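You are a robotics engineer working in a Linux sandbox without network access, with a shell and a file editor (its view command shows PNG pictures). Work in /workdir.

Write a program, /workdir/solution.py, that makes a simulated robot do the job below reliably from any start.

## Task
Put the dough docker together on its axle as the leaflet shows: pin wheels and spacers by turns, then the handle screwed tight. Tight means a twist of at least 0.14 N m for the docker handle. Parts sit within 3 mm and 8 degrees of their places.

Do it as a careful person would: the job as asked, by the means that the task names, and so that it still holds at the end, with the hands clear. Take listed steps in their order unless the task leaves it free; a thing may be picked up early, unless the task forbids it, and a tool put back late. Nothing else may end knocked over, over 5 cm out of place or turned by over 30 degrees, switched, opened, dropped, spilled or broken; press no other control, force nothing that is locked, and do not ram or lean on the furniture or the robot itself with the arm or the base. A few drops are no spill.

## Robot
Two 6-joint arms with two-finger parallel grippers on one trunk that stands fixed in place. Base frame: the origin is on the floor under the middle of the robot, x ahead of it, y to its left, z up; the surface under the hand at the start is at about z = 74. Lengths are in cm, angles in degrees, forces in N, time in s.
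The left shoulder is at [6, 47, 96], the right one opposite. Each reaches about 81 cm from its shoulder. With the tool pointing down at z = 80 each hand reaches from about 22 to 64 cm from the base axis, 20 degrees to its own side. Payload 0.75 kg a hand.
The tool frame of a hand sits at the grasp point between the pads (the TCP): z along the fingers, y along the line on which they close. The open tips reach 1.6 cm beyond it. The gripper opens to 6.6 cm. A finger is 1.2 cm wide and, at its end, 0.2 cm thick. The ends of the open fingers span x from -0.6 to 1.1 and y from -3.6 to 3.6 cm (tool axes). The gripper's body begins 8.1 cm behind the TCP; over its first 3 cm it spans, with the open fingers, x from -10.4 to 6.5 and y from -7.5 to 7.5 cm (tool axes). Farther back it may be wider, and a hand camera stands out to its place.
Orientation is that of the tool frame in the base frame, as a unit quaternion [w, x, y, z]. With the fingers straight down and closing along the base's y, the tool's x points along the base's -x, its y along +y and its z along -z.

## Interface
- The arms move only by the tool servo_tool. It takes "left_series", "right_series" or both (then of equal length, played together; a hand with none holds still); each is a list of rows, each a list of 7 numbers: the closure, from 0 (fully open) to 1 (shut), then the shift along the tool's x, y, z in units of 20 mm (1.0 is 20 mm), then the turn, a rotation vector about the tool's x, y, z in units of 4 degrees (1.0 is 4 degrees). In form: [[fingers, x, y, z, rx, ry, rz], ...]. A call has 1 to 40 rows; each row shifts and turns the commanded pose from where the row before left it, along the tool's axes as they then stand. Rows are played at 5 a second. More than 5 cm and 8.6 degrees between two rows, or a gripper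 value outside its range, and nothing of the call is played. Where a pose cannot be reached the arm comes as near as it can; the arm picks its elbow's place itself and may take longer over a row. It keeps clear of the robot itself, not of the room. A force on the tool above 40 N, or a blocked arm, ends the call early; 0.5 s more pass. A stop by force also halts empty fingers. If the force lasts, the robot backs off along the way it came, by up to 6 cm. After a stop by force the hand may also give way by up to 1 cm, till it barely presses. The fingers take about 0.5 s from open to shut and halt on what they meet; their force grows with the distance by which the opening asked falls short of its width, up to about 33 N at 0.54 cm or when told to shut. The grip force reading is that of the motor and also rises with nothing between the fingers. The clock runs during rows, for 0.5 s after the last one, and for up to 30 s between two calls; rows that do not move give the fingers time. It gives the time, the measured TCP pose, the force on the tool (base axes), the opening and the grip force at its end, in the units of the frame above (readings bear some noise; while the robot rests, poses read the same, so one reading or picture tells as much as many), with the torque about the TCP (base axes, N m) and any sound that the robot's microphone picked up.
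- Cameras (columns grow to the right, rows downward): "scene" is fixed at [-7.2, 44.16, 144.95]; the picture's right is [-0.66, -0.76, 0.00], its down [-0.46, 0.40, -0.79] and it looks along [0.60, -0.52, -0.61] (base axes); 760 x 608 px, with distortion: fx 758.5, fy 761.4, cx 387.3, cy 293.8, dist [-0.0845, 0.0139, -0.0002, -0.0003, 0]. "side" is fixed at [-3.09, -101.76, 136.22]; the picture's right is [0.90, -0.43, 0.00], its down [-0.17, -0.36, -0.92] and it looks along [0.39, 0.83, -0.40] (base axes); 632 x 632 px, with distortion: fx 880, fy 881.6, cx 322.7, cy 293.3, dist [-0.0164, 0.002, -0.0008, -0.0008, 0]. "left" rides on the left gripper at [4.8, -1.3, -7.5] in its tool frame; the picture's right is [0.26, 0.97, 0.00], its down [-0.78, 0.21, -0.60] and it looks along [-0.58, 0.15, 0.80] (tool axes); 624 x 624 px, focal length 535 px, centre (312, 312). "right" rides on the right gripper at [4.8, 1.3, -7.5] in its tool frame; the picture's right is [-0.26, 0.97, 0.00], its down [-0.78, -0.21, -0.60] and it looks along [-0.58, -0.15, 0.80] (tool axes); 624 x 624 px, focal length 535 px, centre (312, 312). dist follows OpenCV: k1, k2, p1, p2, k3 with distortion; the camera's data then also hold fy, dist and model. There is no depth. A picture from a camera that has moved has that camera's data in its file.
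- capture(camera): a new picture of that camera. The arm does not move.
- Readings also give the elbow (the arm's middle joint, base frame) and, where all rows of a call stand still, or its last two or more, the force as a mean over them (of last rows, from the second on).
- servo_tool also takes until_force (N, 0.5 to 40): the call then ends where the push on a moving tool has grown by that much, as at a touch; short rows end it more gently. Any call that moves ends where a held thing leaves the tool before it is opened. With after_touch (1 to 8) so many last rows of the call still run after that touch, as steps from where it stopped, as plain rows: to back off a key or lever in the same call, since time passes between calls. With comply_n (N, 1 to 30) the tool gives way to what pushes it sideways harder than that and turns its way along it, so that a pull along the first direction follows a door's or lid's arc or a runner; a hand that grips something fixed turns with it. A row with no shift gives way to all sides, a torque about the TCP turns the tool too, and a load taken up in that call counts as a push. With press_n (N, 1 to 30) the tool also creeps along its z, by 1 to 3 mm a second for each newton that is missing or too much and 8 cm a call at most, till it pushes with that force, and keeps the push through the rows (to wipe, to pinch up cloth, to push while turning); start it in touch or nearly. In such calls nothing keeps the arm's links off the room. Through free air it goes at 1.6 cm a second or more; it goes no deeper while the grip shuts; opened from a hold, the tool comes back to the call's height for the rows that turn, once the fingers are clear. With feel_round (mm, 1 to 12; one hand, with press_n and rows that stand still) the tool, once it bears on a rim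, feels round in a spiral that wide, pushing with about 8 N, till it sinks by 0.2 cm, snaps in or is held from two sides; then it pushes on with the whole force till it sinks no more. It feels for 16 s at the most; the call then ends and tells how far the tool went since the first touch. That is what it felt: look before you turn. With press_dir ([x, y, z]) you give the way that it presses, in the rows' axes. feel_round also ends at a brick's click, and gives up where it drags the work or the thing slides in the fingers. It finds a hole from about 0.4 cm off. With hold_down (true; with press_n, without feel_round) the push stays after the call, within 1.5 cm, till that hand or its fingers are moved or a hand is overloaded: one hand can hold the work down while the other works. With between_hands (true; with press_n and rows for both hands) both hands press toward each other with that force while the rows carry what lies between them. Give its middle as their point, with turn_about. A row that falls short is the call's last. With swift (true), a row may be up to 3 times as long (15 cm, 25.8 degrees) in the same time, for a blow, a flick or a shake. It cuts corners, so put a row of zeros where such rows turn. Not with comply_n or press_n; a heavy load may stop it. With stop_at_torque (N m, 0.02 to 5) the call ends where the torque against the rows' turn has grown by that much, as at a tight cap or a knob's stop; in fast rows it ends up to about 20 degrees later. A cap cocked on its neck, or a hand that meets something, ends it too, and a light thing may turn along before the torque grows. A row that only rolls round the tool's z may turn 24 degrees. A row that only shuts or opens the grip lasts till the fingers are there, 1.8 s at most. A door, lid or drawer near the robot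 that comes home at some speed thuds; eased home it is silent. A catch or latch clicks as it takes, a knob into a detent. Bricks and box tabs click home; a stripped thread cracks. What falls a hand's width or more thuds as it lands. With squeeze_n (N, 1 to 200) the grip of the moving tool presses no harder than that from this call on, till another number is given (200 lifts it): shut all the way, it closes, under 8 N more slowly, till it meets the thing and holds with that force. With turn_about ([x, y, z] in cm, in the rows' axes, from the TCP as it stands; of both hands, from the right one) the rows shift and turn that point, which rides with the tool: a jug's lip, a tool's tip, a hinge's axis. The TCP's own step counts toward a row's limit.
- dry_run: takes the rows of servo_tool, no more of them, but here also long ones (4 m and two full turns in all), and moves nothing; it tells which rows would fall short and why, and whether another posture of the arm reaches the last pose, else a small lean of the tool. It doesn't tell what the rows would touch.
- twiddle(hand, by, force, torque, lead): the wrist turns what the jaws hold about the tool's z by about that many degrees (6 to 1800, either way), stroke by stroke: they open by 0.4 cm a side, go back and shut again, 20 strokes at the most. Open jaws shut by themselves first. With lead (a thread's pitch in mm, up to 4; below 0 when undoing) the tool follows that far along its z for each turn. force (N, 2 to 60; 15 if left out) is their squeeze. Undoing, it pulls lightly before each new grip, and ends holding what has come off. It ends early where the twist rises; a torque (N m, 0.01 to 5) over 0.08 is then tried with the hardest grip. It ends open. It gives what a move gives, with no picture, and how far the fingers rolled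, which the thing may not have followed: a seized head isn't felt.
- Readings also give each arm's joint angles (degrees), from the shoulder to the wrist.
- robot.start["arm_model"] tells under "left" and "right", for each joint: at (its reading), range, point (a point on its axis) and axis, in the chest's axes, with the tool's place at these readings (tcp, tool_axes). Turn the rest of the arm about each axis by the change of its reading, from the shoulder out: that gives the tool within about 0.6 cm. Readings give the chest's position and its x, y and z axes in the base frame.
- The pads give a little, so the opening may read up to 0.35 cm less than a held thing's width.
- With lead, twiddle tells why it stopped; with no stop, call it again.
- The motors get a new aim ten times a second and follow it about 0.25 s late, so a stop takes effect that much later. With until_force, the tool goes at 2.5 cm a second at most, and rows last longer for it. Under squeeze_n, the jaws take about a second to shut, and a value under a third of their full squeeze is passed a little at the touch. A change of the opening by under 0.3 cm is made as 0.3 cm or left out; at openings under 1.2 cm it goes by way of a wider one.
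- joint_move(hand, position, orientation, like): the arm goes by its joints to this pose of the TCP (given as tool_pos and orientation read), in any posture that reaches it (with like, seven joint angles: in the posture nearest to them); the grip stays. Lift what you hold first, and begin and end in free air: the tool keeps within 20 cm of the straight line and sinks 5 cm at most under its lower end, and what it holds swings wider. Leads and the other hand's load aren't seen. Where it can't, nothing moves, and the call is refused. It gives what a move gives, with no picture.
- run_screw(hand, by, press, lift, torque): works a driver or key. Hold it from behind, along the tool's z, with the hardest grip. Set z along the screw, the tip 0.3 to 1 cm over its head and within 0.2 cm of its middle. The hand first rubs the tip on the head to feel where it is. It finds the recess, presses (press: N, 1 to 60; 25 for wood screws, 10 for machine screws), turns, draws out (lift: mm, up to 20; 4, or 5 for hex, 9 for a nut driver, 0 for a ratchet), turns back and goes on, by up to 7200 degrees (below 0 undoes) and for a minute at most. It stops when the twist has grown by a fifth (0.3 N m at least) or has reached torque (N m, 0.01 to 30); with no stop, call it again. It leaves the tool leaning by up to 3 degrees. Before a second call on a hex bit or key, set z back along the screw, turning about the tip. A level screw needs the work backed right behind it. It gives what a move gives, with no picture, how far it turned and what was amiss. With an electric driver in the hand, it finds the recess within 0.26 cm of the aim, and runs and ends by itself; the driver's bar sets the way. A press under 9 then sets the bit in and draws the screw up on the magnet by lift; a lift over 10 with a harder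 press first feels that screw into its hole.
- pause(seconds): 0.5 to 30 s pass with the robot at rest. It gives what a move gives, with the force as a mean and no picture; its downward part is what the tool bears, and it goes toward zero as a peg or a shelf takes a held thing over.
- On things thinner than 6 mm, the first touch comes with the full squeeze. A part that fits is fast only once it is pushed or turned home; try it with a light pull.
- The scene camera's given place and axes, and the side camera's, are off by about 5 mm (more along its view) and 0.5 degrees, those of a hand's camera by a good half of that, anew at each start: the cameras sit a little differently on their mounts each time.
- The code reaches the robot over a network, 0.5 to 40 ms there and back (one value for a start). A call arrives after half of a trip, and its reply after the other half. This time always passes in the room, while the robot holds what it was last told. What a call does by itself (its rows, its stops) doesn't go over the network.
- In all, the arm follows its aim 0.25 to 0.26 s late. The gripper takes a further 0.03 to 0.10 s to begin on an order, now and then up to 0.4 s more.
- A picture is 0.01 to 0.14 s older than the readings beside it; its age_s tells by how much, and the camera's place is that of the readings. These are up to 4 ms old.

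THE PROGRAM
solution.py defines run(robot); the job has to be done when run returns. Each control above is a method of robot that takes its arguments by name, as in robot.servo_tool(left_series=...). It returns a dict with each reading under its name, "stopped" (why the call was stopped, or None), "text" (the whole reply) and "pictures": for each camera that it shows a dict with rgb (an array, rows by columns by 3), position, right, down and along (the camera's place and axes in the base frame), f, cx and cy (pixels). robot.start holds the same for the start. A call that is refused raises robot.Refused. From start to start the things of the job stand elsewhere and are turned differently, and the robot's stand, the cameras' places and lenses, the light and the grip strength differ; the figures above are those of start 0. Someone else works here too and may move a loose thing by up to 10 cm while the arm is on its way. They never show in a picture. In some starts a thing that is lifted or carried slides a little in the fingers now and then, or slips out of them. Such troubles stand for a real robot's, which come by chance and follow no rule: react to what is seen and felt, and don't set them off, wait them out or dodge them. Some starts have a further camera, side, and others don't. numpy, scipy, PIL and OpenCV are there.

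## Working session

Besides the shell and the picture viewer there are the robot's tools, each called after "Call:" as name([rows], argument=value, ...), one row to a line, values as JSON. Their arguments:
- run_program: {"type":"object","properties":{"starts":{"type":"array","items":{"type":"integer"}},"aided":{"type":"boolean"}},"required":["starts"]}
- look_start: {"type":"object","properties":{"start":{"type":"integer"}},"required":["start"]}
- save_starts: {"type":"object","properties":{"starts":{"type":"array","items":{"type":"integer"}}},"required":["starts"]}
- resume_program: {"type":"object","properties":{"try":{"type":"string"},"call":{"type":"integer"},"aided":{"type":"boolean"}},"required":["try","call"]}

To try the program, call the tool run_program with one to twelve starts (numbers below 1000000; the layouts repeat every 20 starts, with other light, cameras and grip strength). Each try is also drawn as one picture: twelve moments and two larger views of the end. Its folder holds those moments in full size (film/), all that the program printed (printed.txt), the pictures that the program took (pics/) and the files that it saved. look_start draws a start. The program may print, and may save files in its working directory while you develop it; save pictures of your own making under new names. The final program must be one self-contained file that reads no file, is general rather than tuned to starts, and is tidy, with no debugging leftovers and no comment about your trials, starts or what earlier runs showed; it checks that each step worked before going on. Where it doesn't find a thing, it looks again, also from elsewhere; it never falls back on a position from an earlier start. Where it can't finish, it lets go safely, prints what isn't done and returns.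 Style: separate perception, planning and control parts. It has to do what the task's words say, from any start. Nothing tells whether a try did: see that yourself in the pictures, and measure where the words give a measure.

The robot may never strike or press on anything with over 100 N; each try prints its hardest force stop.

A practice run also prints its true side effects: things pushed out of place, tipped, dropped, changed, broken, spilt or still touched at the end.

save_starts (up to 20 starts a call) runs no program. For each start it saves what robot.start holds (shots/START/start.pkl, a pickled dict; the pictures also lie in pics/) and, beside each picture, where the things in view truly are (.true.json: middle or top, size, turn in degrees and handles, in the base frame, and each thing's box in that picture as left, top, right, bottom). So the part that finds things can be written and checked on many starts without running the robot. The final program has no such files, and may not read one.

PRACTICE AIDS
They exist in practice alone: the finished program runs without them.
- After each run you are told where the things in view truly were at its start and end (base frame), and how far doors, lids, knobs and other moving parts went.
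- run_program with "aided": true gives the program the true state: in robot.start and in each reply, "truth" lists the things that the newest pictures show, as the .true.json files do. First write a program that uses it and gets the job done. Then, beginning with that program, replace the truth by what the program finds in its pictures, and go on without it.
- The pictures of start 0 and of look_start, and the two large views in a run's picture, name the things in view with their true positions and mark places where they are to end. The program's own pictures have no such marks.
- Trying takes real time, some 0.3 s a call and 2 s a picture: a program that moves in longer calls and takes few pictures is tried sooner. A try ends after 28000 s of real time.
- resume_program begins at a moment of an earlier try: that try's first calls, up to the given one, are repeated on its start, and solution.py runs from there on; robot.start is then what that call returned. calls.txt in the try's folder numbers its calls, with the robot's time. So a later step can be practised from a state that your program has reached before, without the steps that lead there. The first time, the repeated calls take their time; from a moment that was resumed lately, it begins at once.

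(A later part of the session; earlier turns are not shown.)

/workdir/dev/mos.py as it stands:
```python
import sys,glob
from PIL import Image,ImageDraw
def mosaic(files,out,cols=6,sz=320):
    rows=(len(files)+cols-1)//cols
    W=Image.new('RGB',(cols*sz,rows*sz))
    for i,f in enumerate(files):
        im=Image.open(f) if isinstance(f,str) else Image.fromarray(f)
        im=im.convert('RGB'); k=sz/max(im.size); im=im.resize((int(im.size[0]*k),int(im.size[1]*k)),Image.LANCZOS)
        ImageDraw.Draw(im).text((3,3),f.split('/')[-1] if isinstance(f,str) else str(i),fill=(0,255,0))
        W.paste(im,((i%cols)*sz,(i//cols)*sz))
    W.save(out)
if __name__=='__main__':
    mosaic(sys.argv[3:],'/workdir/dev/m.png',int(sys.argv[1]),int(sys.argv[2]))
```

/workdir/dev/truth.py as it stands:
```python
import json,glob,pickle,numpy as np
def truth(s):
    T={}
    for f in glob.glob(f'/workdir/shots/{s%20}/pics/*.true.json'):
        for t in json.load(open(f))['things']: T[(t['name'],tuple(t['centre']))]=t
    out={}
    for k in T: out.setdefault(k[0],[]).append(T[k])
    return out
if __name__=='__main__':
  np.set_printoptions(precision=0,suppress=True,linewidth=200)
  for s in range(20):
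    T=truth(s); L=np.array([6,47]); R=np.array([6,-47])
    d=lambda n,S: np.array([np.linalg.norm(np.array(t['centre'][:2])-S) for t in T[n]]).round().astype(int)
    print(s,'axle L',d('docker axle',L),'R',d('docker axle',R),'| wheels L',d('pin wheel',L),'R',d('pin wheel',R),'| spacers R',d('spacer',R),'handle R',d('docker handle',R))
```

```bash
cd /workdir && sed -n '/^176 /,/^260 /p' runs/019_start192/log.txt | grep -v -E "^[0-9]+    (path|see .* (pin wheel|axle))" | cut -c1-200 | head -90
```

```text
176   !! ['heard: thud']
178    glide True [ 0.    0.12 -0.26 -0.12  0.18  0.24] F [-2.  -3.  -0.5] w 6.61
180    cand right spacer True [0.92]
180    add spacer  [ 38.4  -28.27  75.32] lean 91.6 yaw -178.2 TRUE [38.1, -28.0, 75.1] -109.0 90
182    see right handle loose 0.90 sh 1.00 ev 1.05 [26.79 -7.74 75.3 ] lean 87.1 yaw -154.2 TRUE [26.3, -7.8, 75.3] -112.0 90
182 PICK right handle [26.79 -7.74 75.3 ] lean 87.1 yaw -154.2 pitch 90 turn 97 tool 4 tcp [-0.5   0.    2.25] real 940
184    see right handle loose 1.08 sh 0.54 ev 1.23 [26.74 -7.78 75.38] lean 87.8 yaw -148.4 TRUE [26.3, -7.8, 75.3] -112.0 90
186    glide True [ 0.3  -0.06  0.04  0.   -0.04  0.32] F [-0.2  0.5  1.9] w 4.2
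187    settle 1 True [-0.01 -0.19 -0.07 -0.71  0.25  0.39]
188   !! ["stopped in row 5 (right hand): the force on the tool changed by as much as was asked; the commanded pose now lies on the row's line, as far along as the tool got"]
189    glide False [ 0.14  0.31  1.05  0.23 -0.35 -0.31] F [0.2 0.4 1.4] w 4.2
191    glide True [ 0.1  -0.07 -0.13 -0.03 -0.29 -0.16] F [ 0.5  0.7 -1.4] w 4.2
192 PRINT trouble the fingers did not get round the handle
194    cand right handle True [0.89, 0.66, 0.59]
194    add handle  [26.76 -7.81 75.43] lean 91.0 yaw -77.6 TRUE [26.3, -7.8, 75.3] -112.0 90
196    see right handle loose 0.89 sh 1.00 ev 1.04 [26.76 -7.74 75.29] lean 89.5 yaw -123.2 TRUE [26.3, -7.8, 75.3] -112.0 90
196 PICK right handle [26.76 -7.74 75.29] lean 89.5 yaw -123.2 pitch 90 turn -85 tool 3 tcp [-0.5   0.    1.75] real 1103
198    see right handle loose 0.95 sh 1.00 ev 1.10 [26.76 -7.79 75.33] lean 88.9 yaw 159.3 TRUE [26.3, -7.8, 75.3] -112.0 90
200    glide True [ 0.13 -0.13  0.02 -0.12  0.12 -0.42] F [-0.2  1.3  1.4] w 4.0
200    settle 0 True [ 0.13 -0.13  0.02 -0.12  0.12 -0.42]
201   !! ["stopped in row 5 (right hand): the force on the tool changed by as much as was asked; the commanded pose now lies on the row's line, as far along as the tool got"]
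202    glide False [-0.01 -0.17  1.06 -0.01 -0.06  0.08] F [-0.6 -1.1  0.5] w 4.0
204    glide True [ 0.09 -0.08  0.1   0.21 -0.17 -0.2 ] F [ 0.   0.2 -1.7] w 4.0
205 PRINT trouble the fingers did not get round the handle
207    cand right handle True [0.92, 0.65]
207    add handle  [26.71 -7.83 75.4 ] lean 88.1 yaw -160.3 TRUE [26.3, -7.8, 75.3] -112.0 90
209    see right handle loose 0.90 sh 1.00 ev 1.05 [26.73 -7.82 75.34] lean 88.8 yaw -145.5 TRUE [26.3, -7.8, 75.3] -112.0 90
209 PICK right handle [26.73 -7.82 75.34] lean 88.8 yaw -145.5 pitch 90 turn 96 tool 2 tcp [-0.8   0.    0.26] real 1347
211    see right handle loose 1.01 sh 0.83 ev 1.16 [26.7  -7.84 75.4 ] lean 88.9 yaw -154.5 TRUE [26.3, -7.8, 75.3] -112.0 90
213    glide True [ 0.35  0.05  0.14  0.24 -0.43 -0.17] F [ 0.3 -0.1  1.4] w 3.95
214    settle 1 True [ 0.04 -0.02 -0.03 -0.    0.49 -1.07]
215   !! ["stopped in row 5 (right hand): the force on the tool changed by as much as was asked; the commanded pose now lies on the row's line, as far along as the tool got"]
216    glide True [-0.01  0.11  0.73 -0.08  0.22 -0.47] F [-1.1  0.   1.3] w 4.17
218    settle 2 False [ 0.06  0.25  0.7   0.05 -0.1  -0.39]
219    shut 2.58
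220    glide False [-0.21 -0.46 -1.53 -1.47  0.81 -0.29] F [ 0.9  0.4 -2.1] w 2.55
221    see right handle held 0.84 sh 0.76 ev 0.99 [26.83 -7.75 76.5 ] lean 89.7 yaw -118.5 TRUE [26.3, -7.6, 76.3] -111.0 90
224    see right handle held 0.91 sh 0.78 ev 1.06 [ 55.85 -32.44  80.22] lean 89.4 yaw -8.8 TRUE [55.5, -32.0, 80.5] 30.0 90
226    glide True [-0.05 -0.06  0.08 -0.01  0.31 -0.15] F [-1.3 -0.4  1.6] w 2.55
227    settle 1 True [-0.14 -0.07 -0.12 -0.08  0.57 -0.13]
230    glide True [-0.03 -0.13  0.03 -0.2   0.09 -0.2 ] F [ 0.5 -0.5 -2.6] w 4.03
231 PUTDOWN [ 55.93 -32.81  81.48] tool 1
231 PRINT trouble the handle had to be set down for a better grip
233    cand right handle True [0.88, 0.62, 0.68]
233    add handle  [ 55.72 -32.54  75.24] lean 90.3 yaw 91.0 TRUE [55.5, -32.2, 75.3] 30.0 90
235    see right handle loose 0.93 sh 1.00 ev 1.08 [ 55.82 -32.54  75.03] lean 90.3 yaw -165.4 TRUE [55.5, -32.2, 75.3] 30.0 90
235 PICK right handle [ 55.82 -32.54  75.03] lean 90.3 yaw -165.4 pitch 60 turn -77 tool 30 tcp [-0.31  0.    2.47] real 1510
237    see right handle loose 0.98 sh 0.57 ev 1.13 [ 55.72 -32.45  75.03] lean 90.4 yaw 179.9 TRUE [55.5, -32.2, 75.3] 30.0 90
239    glide True [ 0.44 -0.08  0.44 -0.16 -0.4  -0.44] F [3.6 0.1 0.4] w 4.2
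240    settle 1 True [ 0.06 -0.03 -0.15 -0.02  0.13 -0.77]
241    glide True [-0.18  0.15 -0.17  0.14  0.12 -0.32] F [ 0.5 -1.2  3.8] w 4.17
247    settle 6 True [ 0.07 -0.05 -0.03 -0.39 -0.6   0.63]
248    shut 2.52
249    glide True [ 0.12  0.02  0.03  0.   -0.38  0.12] F [ 5.4 -0.2 -2.4] w 2.52
250    see right handle held 1.03 sh 0.68 ev 1.18 [ 56.02 -32.63  77.51] lean 90.7 yaw 110.3 TRUE [55.7, -32.1, 77.9] 31.0 90
253    see right handle held 0.73 sh 0.65 ev 0.88 [ 37.17 -23.32  82.5 ] lean 2.6 yaw -79.7 TRUE [36.8, -23.0, 82.7] 10.0 1
255    glide True [ 0.1   0.02 -0.19  0.25 -0.17 -0.04] F [-2.  -1.7  0.7] w 2.52
255    settle 0 True [ 0.1   0.02  0.11  0.25 -0.17 -0.04]
258    glide True [-0.09 -0.13  0.07 -0.34  0.34  0.08] F [-1.2 -3.3  0.5] w 4.03
259 PUTDOWN [ 36.38 -18.93  82.71] tool 61
259 PRINT trouble the handle had to be set down for a better grip
261    see right spacer loose 0.88 sh 1.00 ev 1.03 [ 38.34 -28.28  75.31] lean 91.5 yaw -176.7 TRUE [38.1, -28.0, 75.1] -109.0 90
261    cand right handle True [0.93]
261    add handle  [ 37.37 -23.27  77.83] lean 0.5 yaw 9.0 TRUE [37.0, -23.0, 77.8] 10.0 0
263    see right spacer loose 0.96 sh 1.00 ev 1.11 [ 38.38 -28.28  75.18] lean 91.4 yaw -175.8 TRUE [38.1, -28.0, 75.1] -109.0 90
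263    see right handle loose 0.85 sh 1.00 ev 1.00 [ 37.39 -23.26  77.78] lean 0.3 yaw 9.2 TRUE [37.0, -23.0, 77.8] 10.0 0
263 PICK right handle [ 37.39 -23.26  77.78] lean 0.3 yaw 9.2 pitch 15 turn -28 tool 15 tcp [0.12 0.   2.55] real 1604
265    see right handle loose 0.87 sh 1.00 ev 1.02 [ 37.4  -23.26  77.77] lean 0.2 yaw 9.4 TRUE [37.0, -23.0, 77.8] 10.0 0
267    glide True [ 0.08  0.02  0.05  0.26 -0.09 -0.31] F [-0.9  0.4  0.7] w 4.23
267    settle 0 True [ 0.08  0.02  0.05  0.26 -0.09 -0.31]
268    glide True [-0.06 -0.15  0.05  0.28  0.01 -0.37] F [-1.9 -1.1  0.3] w 4.23
269    settle 1 True [ 0.04 -0.06  0.09  0.38 -0.09 -0.37]
270    shut 2.52
271    glide True [-0.1  -0.22 -0.17 -0.6   0.39 -0.17] F [-0.5  0.  -2.8] w 2.52
272    see right handle held 0.89 sh 0.90 ev 1.04 [ 37.27 -23.51  80.12] lean 0.5 yaw 8.8 TRUE [36.9, -23.3, 80.1] 9.0 0
273 PRINT DROP handle [ 37.53 -23.4   98.65]
274   !! ['heard: thud']
276    glide True [-0.03  0.15  0.15  0.31 -0.09 -0.14] F [-2.8 -3.5 -1.9] w 6.58
278    see right spacer loose 0.89 sh 1.00 ev 1.04 [ 38.38 -28.32  75.13] lean 91.6 yaw 178.8 TRUE [38.1, -28.0, 75.1] -109.0 90
281    cand side handle True [0.71, 0.51, 0.49, 0.47, 0.44]
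283    see right spacer loose 0.92 sh 1.00 ev 1.07 [ 31.58 -41.78  76.32] lean 1.1 yaw 0.1 TRUE [31.4, -41.6, 76.5] 14.0 0
283    see right spacer loose 0.87 sh 1.00 ev 1.02 [ 38.39 -28.31  75.08] lean 91.7 yaw 176.4 TRUE [38.1, -28.0, 75.1] -109.0 90
283    cand right handle True [0.93]
283    add handle  [ 25.6  -30.68  75.13] lean 88.5 yaw -2.0 TRUE [25.3, -30.6, 75.3] 67.0 90
285    see right spacer loose 0.94 sh 1.00 ev 1.09 [ 33.45 -49.63  76.26] lean 0.8 yaw 0.2 TRUE [33.2, -49.4, 76.5] 14.0 0
285    see right spacer loose 0.95 sh 1.00 ev 1.10 [ 31.59 -41.78  76.35] lean 0.7 yaw 0.1 TRUE [31.4, -41.6, 76.5] 14.0 0
285 PICK right spacer [ 33.45 -49.63  76.26] lean 0.8 yaw 0.2 pitch 15 turn -84 tool 15 tcp [-0.   -0.01  0.94] real 1760
287    see right spacer loose 0.95 sh 1.00 ev 1.10 [ 33.4  -49.62  76.32] lean 0.4 yaw 0.2 TRUE [33.2, -49.4, 76.5] 14.0 0
289    glide True [ 0.11  0.06  0.05  0.24 -0.02  0.23] F [-0.2  0.4  1.7] w 3.89
289    settle 0 True [ 0.11  0.06  0.05  0.24 -0.02  0.23]
```

```bash
cd /workdir && sed -n '/^343 /,/^453 /p' runs/019_start192/log.txt | grep -E "handle|path" | cut -c1-170 | head -90; cat dev/show.py
```

```text
343 PRINT DROP handle [ 52.22 -16.08 100.1 ]
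346    path right [[41, -20, 100], [41, -20, 96]] [37. 18. 83.  4. 79. -8.]
348    path right [[34, -25, 99], [34, -48, 104]] [  0. -28. 123.   0.  65.   0.]
351    cand side handle True [0.74, 0.54, 0.48, 0.46]
351    path right [[45, -33, 94]] [ 15.   8. 104.  13.  60. -49.]
353    path right [[42, -33, 102], [46, -9, 94]] [ 40.  34.  62.  12.  74. -43.]
355    path right [[39, -40, 100], [39, -40, 96]] [ 11.  -2. 111.   4.  72. -39.]
357    cand right handle True [0.45]
357    path right [[39, -52, 96]] [ -9.  -2. 111.   4.  72. -38.]
359    path right [[56, -29, 94]] [ 16.  30.  70.  12.  71. -44.]
361    path right [[57, -14, 91]] [ 26.  42.  57.  22.  64. -51.]
363    path right [[22, -28, 96]] [ 48. -18. 128.   4.  71. -40.]
365    path right [[24, -9, 96]] [ 64.  14.  90.   4.  77. -38.]
367    path right [[24, -9, 99], [57, -43, 100], [57, -43, 96]] [  3.  33.  60.   4.  88. -37.]
369    path right [[18, -45, 96]] [  7. -46. 146.   4.  81. -47.]
371    path right [[34, -48, 104]] [  0. -28. 123.   0.  65.   0.]
372    path left [[37, 18, 96]] [43. 13. 91.  1. 74. 37.]
374    path left [[53, 16, 94]] [36. 37. 59. -7. 75. 42.]
376    path left [[17, 21, 96]] [ 68. -12. 123.   1.  69.  42.]
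378    cand left handle True [0.64, 0.62]
378    add handle ? [29.79 23.3  74.99] lean 84.0 yaw -37.1 TRUE [53.4, -23.2, 75.3] -164.0 90
378    path left [[23, 24, 87]] [ 60.  -6. 138. -12.  39.  53.]
380    see left handle loose 0.61 sh 1.00 ev 0.73 [29.47 23.3  74.86] lean 87.9 yaw -66.7 TRUE [53.4, -23.2, 75.3] -164.0 90
380    path left [[34, 47, 105]] [  0. -28. 123.   0.  65.   0.]
381    path right [[26, -42, 86]] [ 12. -24. 155.   4.  37.  -2.]
383    path right [[31, -41, 82]] [ 24.   5. 139. -20.  41. 115.]
394    path right [[36, -35, 95]] [ 48. -14. 150. -88.  50.  80.]
394    path right [[36, -35, 95]] [ 48. -14. 150. -88.  50.  80.]
398    path right [[24, -36, 96]] [ 30. -27. 135.   4.  73.   1.]
400    path right [[34, -48, 104]] [  0. -28. 123.   0.  65.   0.]
401    path left [[26, 25, 86]] [ 47.   2. 131.   1.  48.  -1.]
403    NOT left handle loose 0.24 sh 1.00 ev 0.36 [29.46 23.3  74.86] lean 87.9 yaw -66.7 TRUE [53.4, -23.2, 75.3] -164.0 90
403    path left [[18, 25, 96]] [ 61. -19. 129.   1.  69.  41.]
405    path left [[34, 47, 104]] [  0. -28. 123.   0.  65.   0.]
408    cand side handle True [0.74, 0.49, 0.5, 0.48, 0.47]
408    path right [[45, -33, 94]] [ 15.   8. 104.  13.  60. -48.]
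410    path right [[39, -40, 96]] [ 11.  -2. 111.   4.  71. -38.]
412    path right [[28, -14, 96]] [ 55.   9.  97.   4.  75. -38.]
414    path right [[46, -9, 94]] [ 40.  34.  62.  12.  75. -43.]
416    path right [[39, -15, 97], [23, -44, 96]] [  9. -34. 140.   4.  75. -43.]
418    cand right handle True [0.43]
418    path right [[39, -52, 96]] [-10.  -2. 111.   4.  72. -39.]
420    path right [[34, -48, 104]] [  0. -28. 123.   0.  65.   0.]
421    path left [[17, 36, 96]] [ 42. -38. 143.   1.  75.  50.]
423    path left [[37, 18, 96]] [43. 13. 92.  1. 74. 35.]
425    path left [[38, 35, 96]] [ 20.  -1. 111.   1.  69.  37.]
427    path left [[17, 3, 96]] [75. 19. 83.  1. 77. 35.]
429    cand left handle True [0.79]
429    path left [[53, 17, 94]] [36. 36. 59. -7. 74. 40.]
431    path left [[59, 35, 96]] [13. 40. 49.  1. 91. 34.]
433    path left [[34, 47, 104]] [  0. -28. 123.   0.  65.   0.]
434    path right [[22, -28, 96]] [ 47. -18. 128.   4.  71. -40.]
436    path right [[57, -14, 91]] [ 26.  42.  56.  22.  65. -51.]
438    path right [[45, -22, 100], [40, -27, 100], [40, -27, 96]] [ 29.   8.  98.   4.  74. -38.]
440    path right [[40, -26, 100], [48, -32, 97], [56, -29, 94]] [ 15.  30.  70.  12.  72. -44.]
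442    path right [[57, -43, 96]] [  2.  33.  60.   4.  88. -37.]
444    path right [[17, -57, 96]] [-45. -39. 142.   4.  77. -44.]
446    path right [[36, -60, 96]] [-24.  -3. 112.   4.  71. -38.]
448    cand right handle True [0.63]
448    add handle ? [ 46.7  -51.08  78.89] lean 6.4 yaw 14.4 TRUE [53.4, -23.2, 75.3] -164.0 90
448    path right [[40, -53, 91]] [-16.  -1. 123.  14.  50. -49.]
450    NOT right handle loose 0.22 sh 1.00 ev 0.37 [ 46.7  -51.08  78.89] lean 6.4 yaw 14.4 TRUE [53.4, -23.2, 75.3] -164.0 90
450    path right [[56, -61, 96]] [-17.  35.  56.   4.  90. -37.]
452 PRINT trouble the next handle is nowhere to be seen
452    path right [[34, -47, 104]] [  0. -28. 123.   0.  65.   0.]
from lib import *
K={k.name:k for k in(WHEEL,SPACER,HANDLE,AXLE,STAND)}; ims=[]
for a in sys.argv[3:]:
    run,ns=a.split(':'); L,P=runpics(run.replace('_','_start'))
    for n in eval(ns+','):
        p=P[abs(n)]; ims.append(draw(picof(p),[(K[f[0]].shape,f[1]) for f in p['fits']],crop=n>0))
mosaic(ims,'/workdir/dev/m.png',int(sys.argv[1]),int(sys.argv[2]))
```

```bash
cd /workdir/dev && export OMP_NUM_THREADS=1 OPENBLAS_NUM_THREADS=1 && python3 show.py 3 520 019_192:-361,-442,-363,-378,-380,-429
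```

```text
(no output)
```

View /workdir/dev/m.png

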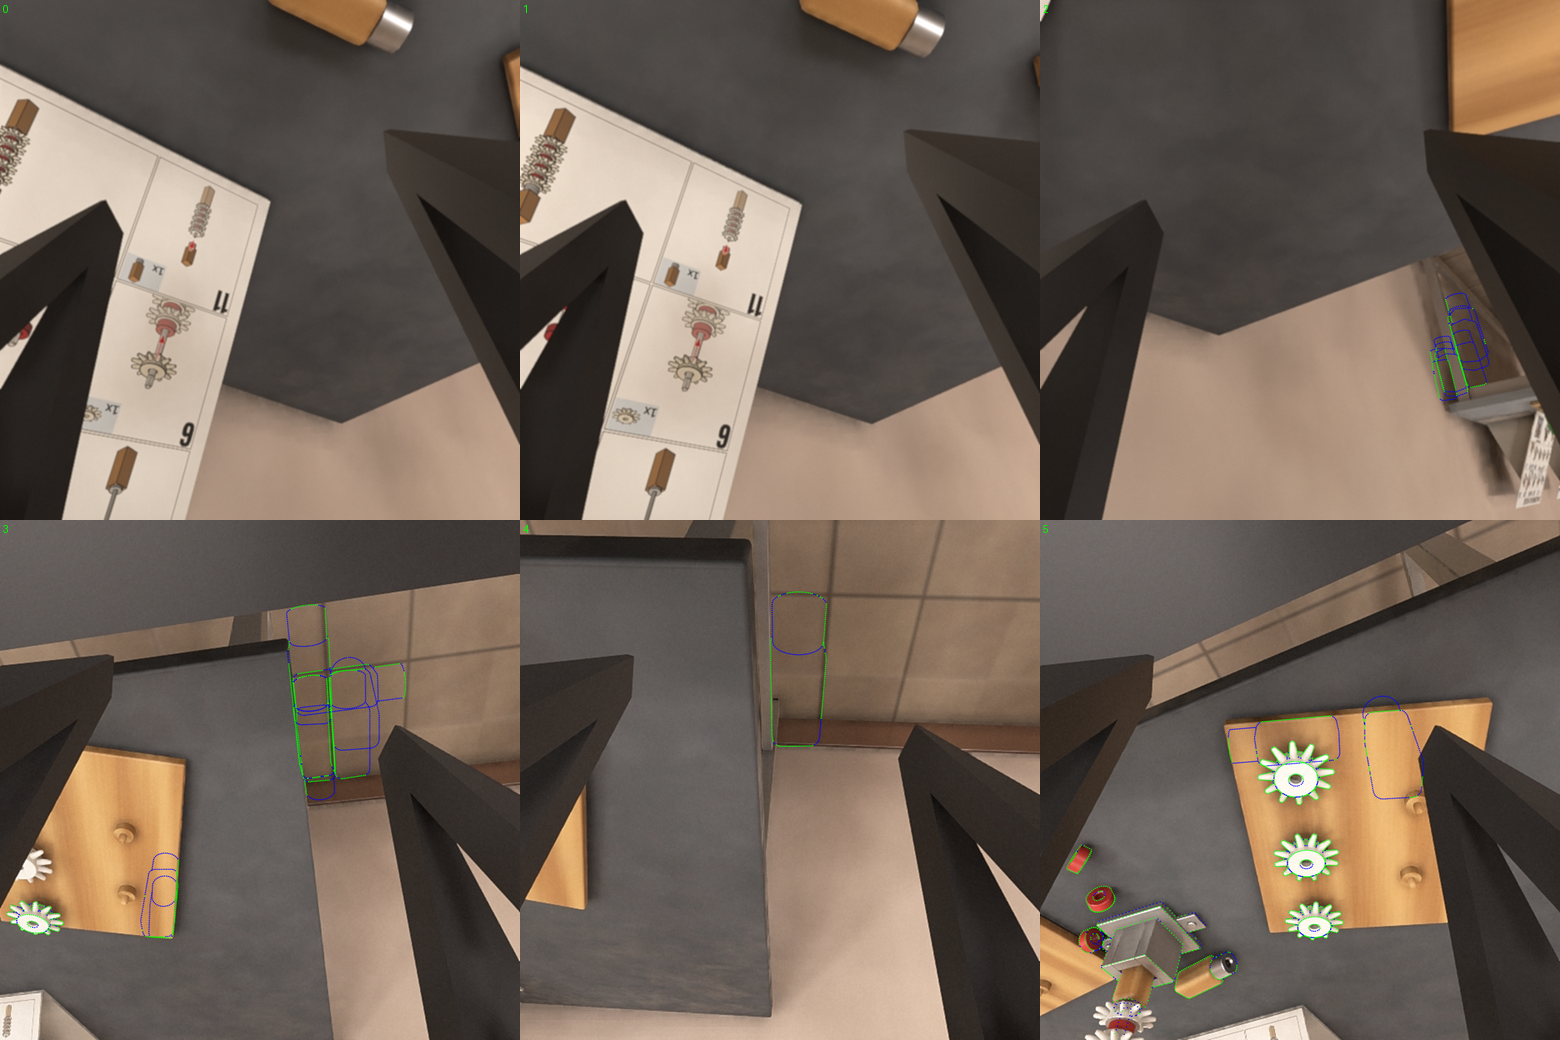

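```bash
cd /workdir/dev && export OMP_NUM_THREADS=1 OPENBLAS_NUM_THREADS=1 && python3 show.py 3 520 019_192:-348,-353,-440,-351,-410,-355; cat lib.py
```

```text
import glob,pickle,sys,time
sys.path.insert(0,'/workdir/dev')
exec(compile(''.join(open(f).read() for f in sorted(glob.glob('/workdir/src/*.py'))),'/workdir/dev/all.py','exec'))
open('/workdir/dev/all.py','w').write(''.join(open(f).read() for f in sorted(glob.glob('/workdir/src/*.py'))))
from truth import truth
from mos import mosaic
np.set_printoptions(precision=2,suppress=True,linewidth=220)
from scipy.spatial.transform import Rotation as Rot
def toolpose(r,h):
    q=r[h+'_orientation']; return make_pose(r[h+'_tool_pos'],Rot.from_quat([*q[1:],q[0]]).as_matrix())
def draw(pic,items,k=2,crop=True,pad=25):
    im=cv2.resize(pic.rgb.astype(np.uint8),None,fx=k,fy=k,interpolation=cv2.INTER_CUBIC); P=[]
    for sh,pose in items:
        o=Outline(pic,sh,pose)
        if len(o.points)==0: continue
        at,n=o.pixels(pose); a=o.agreement(pose)[0]; P.append(at)
        for p,s,nn in zip(at,a,n):
            q=((p+.5)*k-.5); cv2.circle(im,tuple(np.round(q*16).astype(int)),14,(0,255,0) if s>.4 else (0,0,255),-1,cv2.LINE_AA,4)
    if crop and P:
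        P=np.vstack(P); c=(P.min(0)+P.max(0))/2; r=(P.max(0)-P.min(0)).max()/2+pad; lo=np.maximum(c-r,0)*k; hi=(c+r)*k
        im=im[int(lo[1]):int(hi[1]),int(lo[0]):int(hi[0])]
    return np.ascontiguousarray(im)

class Fake:
    Refused=RuntimeError
    def __init__(s,st): s.start=st
    def capture(s,camera): return s.start
def world(s):
    st=pickle.load(open(f'/workdir/shots/{s}/start.pkl','rb')) if isinstance(s,int) else s
    r=Fake(st); b=Belief(); arms={h:Arm(r,h,b) for h in HANDS}; arms['left'].other=arms['right']; arms['right'].other=arms['left']
    return Scene(r,b,arms),arms
TN={'pin wheel':'pin wheel','spacer':'spacer','handle':'docker handle',"axle's stand":'docker axle','axle':'docker axle'}

def runpics(run):
    """log + list of pics with rgb loaded lazily via p['file']"""
    d=f'/workdir/runs/{run}'; L=pickle.load(open(d+'/log.pkl','rb'))
    F=[f for f in sorted(glob.glob(d+'/pics/*.png'),key=lambda f:int(f.split('/')[-1].split('_')[0])) if '/000_' not in f]
    assert len(F)==len(L['pics']),(len(F),len(L['pics']))
    for p,f in zip(L['pics'],F): p['file']=f; p['truth']=L['calls'][p['n']-1][2].get('truth')
    return L,{p['n']:p for p in L['pics']}
def picof(p): return Picture.of(dict(p['data'],rgb=cv2.imread(p['file'])[...,::-1].copy()))
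def trueworld(s):
    sc,arms=world(s); T=truth(s)
    for a in arms.values(): a.hand.joints=Planner.PARKED
    t=T['docker axle'][0]; sc.add(Thing(sc.belief,STAND,upright([*t['centre'][:2],95],t['yaw']),np.zeros(6)),False)
    for k in KINDS[1:]:
        for t in T[TN[k.name]]: sc.add(Thing(sc.belief,k,upright(t['centre'],t['yaw']),np.zeros(6)),False)
    return sc,arms
```

View /workdir/dev/m.png

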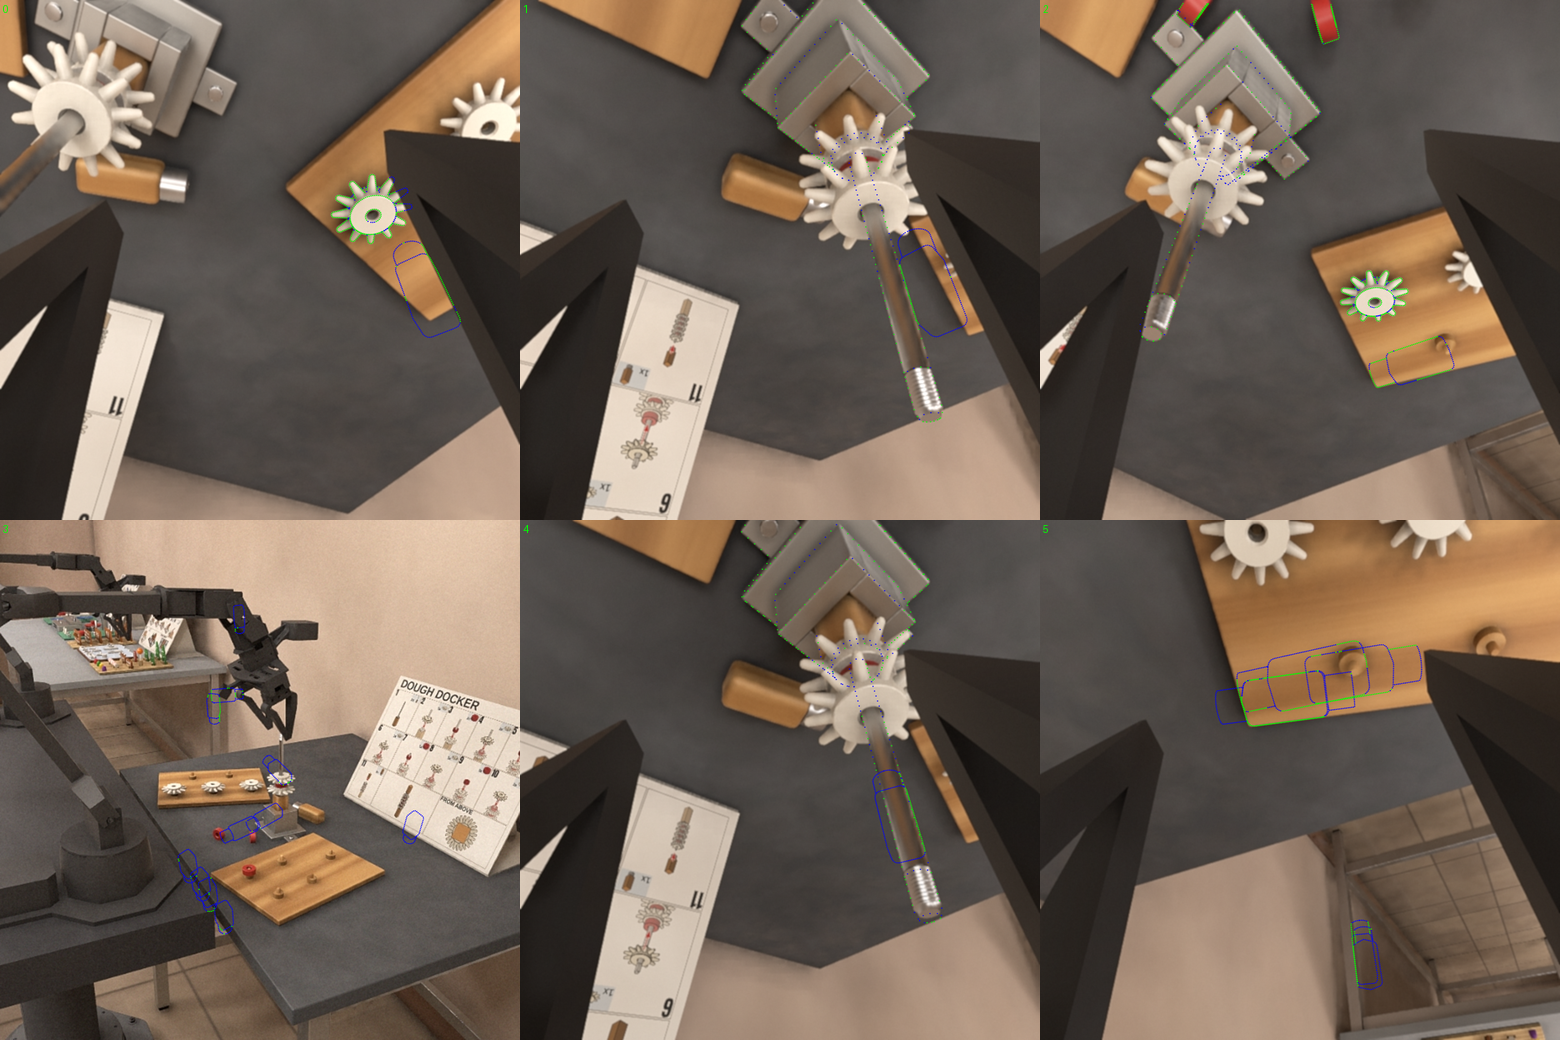

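```bash
cd /workdir/dev && export OMP_NUM_THREADS=1 OPENBLAS_NUM_THREADS=1; cat yaws.py; cat ed.py; python3 yaws.py 017 2>&1 | tail -30
```

```text
import pickle,sys,glob,numpy as np
for run in sys.argv[1:]:
  for d in sorted(glob.glob(f'/workdir/runs/{run}*')):
    L=pickle.load(open(d+'/log.pkl','rb')); last=None; print(d[-12:],end=': ')
    for n,(c,a,r) in enumerate(L['calls'],1):
        if c=='capture':
            T=r['truth']; A=[t for t in L['start']['truth'] if t['name']=='docker axle'][0]
            W=sorted([t for t in T if t['name']=='pin wheel' and np.hypot(*(np.array(t['centre'])-A['centre'])[:2])<.4 and t['centre'][2]<93],key=lambda t:t['centre'][2])
            y={round((t['centre'][2]-83.1)/2.4):0 for t in W}
            for t in W: k=round((t['centre'][2]-83.1)/2.4); y[k]=int((t['yaw']-15*k+15)%30-15)
            for t in T:
                if t['name']=='docker axle': y['a']=int(t['yaw']+90)
            y={**(last or {}),**y}
            if y!=last: print(n,' '.join(f'{k}:{v}' for k,v in y.items() if (last or {}).get(k)!=v),end=' | ')
            last=y
    print()
def sub(path,*pairs):
    p='/workdir/src/'+path if '/' not in path else path; s=open(p).read()
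    for a,b in pairs:
        assert s.count(a)==1,(path,a,s.count(a)); s=s.replace(a,b)
    open(p,'w').write(s)
def between(path,a,b):
    s=open('/workdir/src/'+path if '/' not in path else path).read(); i=s.index(a); return s[i:s.index(b,i) if b else None]
017_start140: 3  | 6 a:0 | 59 0:0 | 126 1:0 | 197 2:0 | 267 3:5 | 327 3:6 4:1 | 363 4:2 | 459 a:-3 0:-3 1:-2 2:-2 3:5 | 
017_start141: 3 a:0 | 62 0:0 | 127 1:0 | 192 2:0 | 256 3:0 | 322 4:0 | 437 a:-2 0:-3 1:-2 2:-3 3:-2 4:-2 | 
017_start144: 3  | 6 a:0 | 54 0:0 | 134 1:0 | 198 2:0 | 257 3:0 | 316 4:0 | 446 a:-3 0:-3 1:-3 2:-3 3:-4 4:-4 | 
017_start145: 3 a:0 | 50 0:0 | 117 1:0 | 177 2:0 | 258 2:-1 | 264 2:0 3:0 | 323 4:0 | 349 2:-1 | 434 a:-3 0:-2 1:-3 2:-3 3:-3 4:-3 | 
017_start146: 3  | 6 a:0 | 49 0:0 | 119 1:0 | 186 2:0 | 246 3:0 | 306 4:0 | 430 a:-3 0:-2 1:-3 2:-3 3:-3 4:-2 | 
017_start149: 3 a:0 | 51 0:0 | 122 1:0 | 196 2:0 | 269 3:0 | 324 4:0 | 445 a:-3 0:-3 1:-3 2:-3 3:-4 4:-4 | 
017_start154: 3 a:0 | 54 0:-1 | 124 1:0 | 160 1:-1 | 196 2:0 | 280 3:0 | 360 4:0 | 382 0:0 1:0 3:1 | 471 a:-2 0:-3 1:-3 2:-2 3:-1 4:-1 | 
017_start155: 3 a:0 | 60 0:0 | 127 1:0 | 198 2:0 | 266 3:0 | 331 4:0 | 454 a:-3 0:-2 1:-2 2:-2 3:-2 4:-1 | 
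017_start156: 3  | 6 a:0 | 61 0:0 | 135 1:0 | 208 2:0 | 270 3:0 | 302 2:-1 3:-1 | 336 4:0 | 468 a:-3 0:-3 1:-4 2:-4 3:-4 4:-1 | 
017_start157: 3  | 6 a:0 | 62 0:0 | 132 1:0 | 196 2:0 | 321 3:0 | 400 4:-1 | 430 0:1 | 434 0:0 | 533 a:-2 0:-2 1:-3 2:-3 3:-3 4:-4 | 
017_start158: 3  | 6 a:0 | 58 0:0 | 128 1:0 | 194 2:0 | 260 3:0 | 329 4:0 | 355 4:-1 | 459 a:-3 0:-3 1:-3 2:-3 3:-3 4:-3 | 
017_start159: 3 a:0 | 54 0:0 | 141 1:0 | 211 2:0 | 280 3:3 | 370 4:1 | 499 a:-3 0:-3 1:-3 2:-3 3:0 4:-1 | 
```

```bash
cd /workdir && awk '$1>=243 && $1<=268' runs/017_start140/log.txt | grep -v loose | cut -c1-170; echo; awk '$1>=272 && $1<=281' runs/017_start159/log.txt | grep -v loose | cut -c1-170
```

```text
243    see left pin wheel held 0.76 sh 0.99 ev 0.91 [46.69 -7.33 97.3 ] lean 0.6 yaw 74.3 TRUE [47.2, -7.3, 97.3] 15.0 1
243    see left axle fixed 0.79 sh 0.29 ev 0.91 [50.   -5.58 94.99] lean 0.1 yaw -0.4 TRUE [50.5, -5.5, 84.9] -90.0 0
243    path left [[50, -6, 98]] [ 46.  47.  40.  13.  54. -17.]
245    see left pin wheel held 0.75 sh 0.99 ev 0.90 [50.37 -5.14 97.93] lean 0.4 yaw 75.1 TRUE [50.9, -5.1, 97.9] 16.0 1
245    see left axle fixed 0.76 sh 0.24 ev 0.88 [50.01 -5.58 94.99] lean 0.1 yaw -0.4 TRUE [50.5, -5.5, 84.9] -90.0 0
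246    glide True [-0.09 -0.13 -0.02  0.1   0.01  0.01] F [-0.3 -0.1  0.7] w 5.33
248    settle 2 True [-0.07  0.03  0.9  -0.47 -0.74  0.48]
256    settle 8 True [-0.03 -0.04  0.61  0.22 -0.46  0.22]
256    from [-0.02 -0.03  0.41] F [ 3.8 -2.6 -0.8]
260    sink 4 [-0.07  0.01 -1.26] F [-3.   3.5 -0.2]
261    see left pin wheel held 0.72 sh 0.99 ev 0.87 [49.95 -5.6  94.42] lean 1.5 yaw 74.8 TRUE [50.4, -5.5, 94.4] 15.0 2
261 THREAD pin wheel True [0. 0. 0.] [-0.06  0.   -1.27]
263    glide True [-0.16 -0.24  0.16 -0.04 -0.22 -0.23] F [ 0.6 -0.7  1.2] w 5.33
266    glide True [-0.03  0.03  0.06 -0.24 -0.31 -0.11] F [ 3.4 -4.6 -1.1] w 6.61
267    see left pin wheel fixed 0.78 sh 0.94 ev 0.93 [49.97 -5.58 90.29] lean 0.3 yaw 79.0 TRUE [50.4, -5.5, 90.3] 20.0 0
267    see left axle fixed 0.61 sh 0.27 ev 0.73 [50.   -5.57 94.99] lean 0.1 yaw 1.0 TRUE [50.5, -5.5, 84.9] -90.0 0
267    see left pin wheel fixed 0.78 sh 0.94 ev 0.93 [49.95 -5.59 90.3 ] lean 0.3 yaw 79.0 TRUE [50.4, -5.5, 90.3] 20.0 0
267    path left [[34, 47, 104]] [  0. -28. 123.   0.  65.   0.]
268    path right [[40, -33, 87]] [ 23.   5. 124.  -2.  35.   4.]

273    sink 2 [ 0.04  0.04 -0.89] F [-2.3 -2.4 -0.5]
274    see right pin wheel held 0.76 sh 0.99 ev 0.91 [ 40.57 -10.12  94.75] lean 0.6 yaw -15.0 TRUE [40.5, -10.4, 94.7] -75.0 1
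274 THREAD pin wheel True [0. 0. 0.] [ 0.05  0.04 -0.89]
276    glide True [ 0.05  0.03  0.07 -0.07 -0.26 -0.24] F [0.6 0.9 0.6] w 5.27
279    glide True [-0.07 -0.02  0.12  0.    0.03 -0.  ] F [ 1.7  2.4 -1.3] w 6.57
280    see right pin wheel fixed 0.76 sh 0.94 ev 0.91 [ 40.52 -10.2   90.25] lean 0.1 yaw -11.4 TRUE [40.5, -10.5, 90.3] -72.0 0
280    see right axle fixed 0.82 sh 0.26 ev 0.94 [ 40.51 -10.17  94.94] lean 0.0 yaw 1.5 TRUE [40.5, -10.5, 84.9] -90.0 0
280    see right pin wheel fixed 0.76 sh 0.95 ev 0.91 [ 40.52 -10.2   90.25] lean 0.1 yaw -11.3 TRUE [40.5, -10.5, 90.3] -72.0 0
280    path right [[32, -18, 97], [28, -42, 87]] [ 14. -19. 151.  -0.  37.   2.]
```

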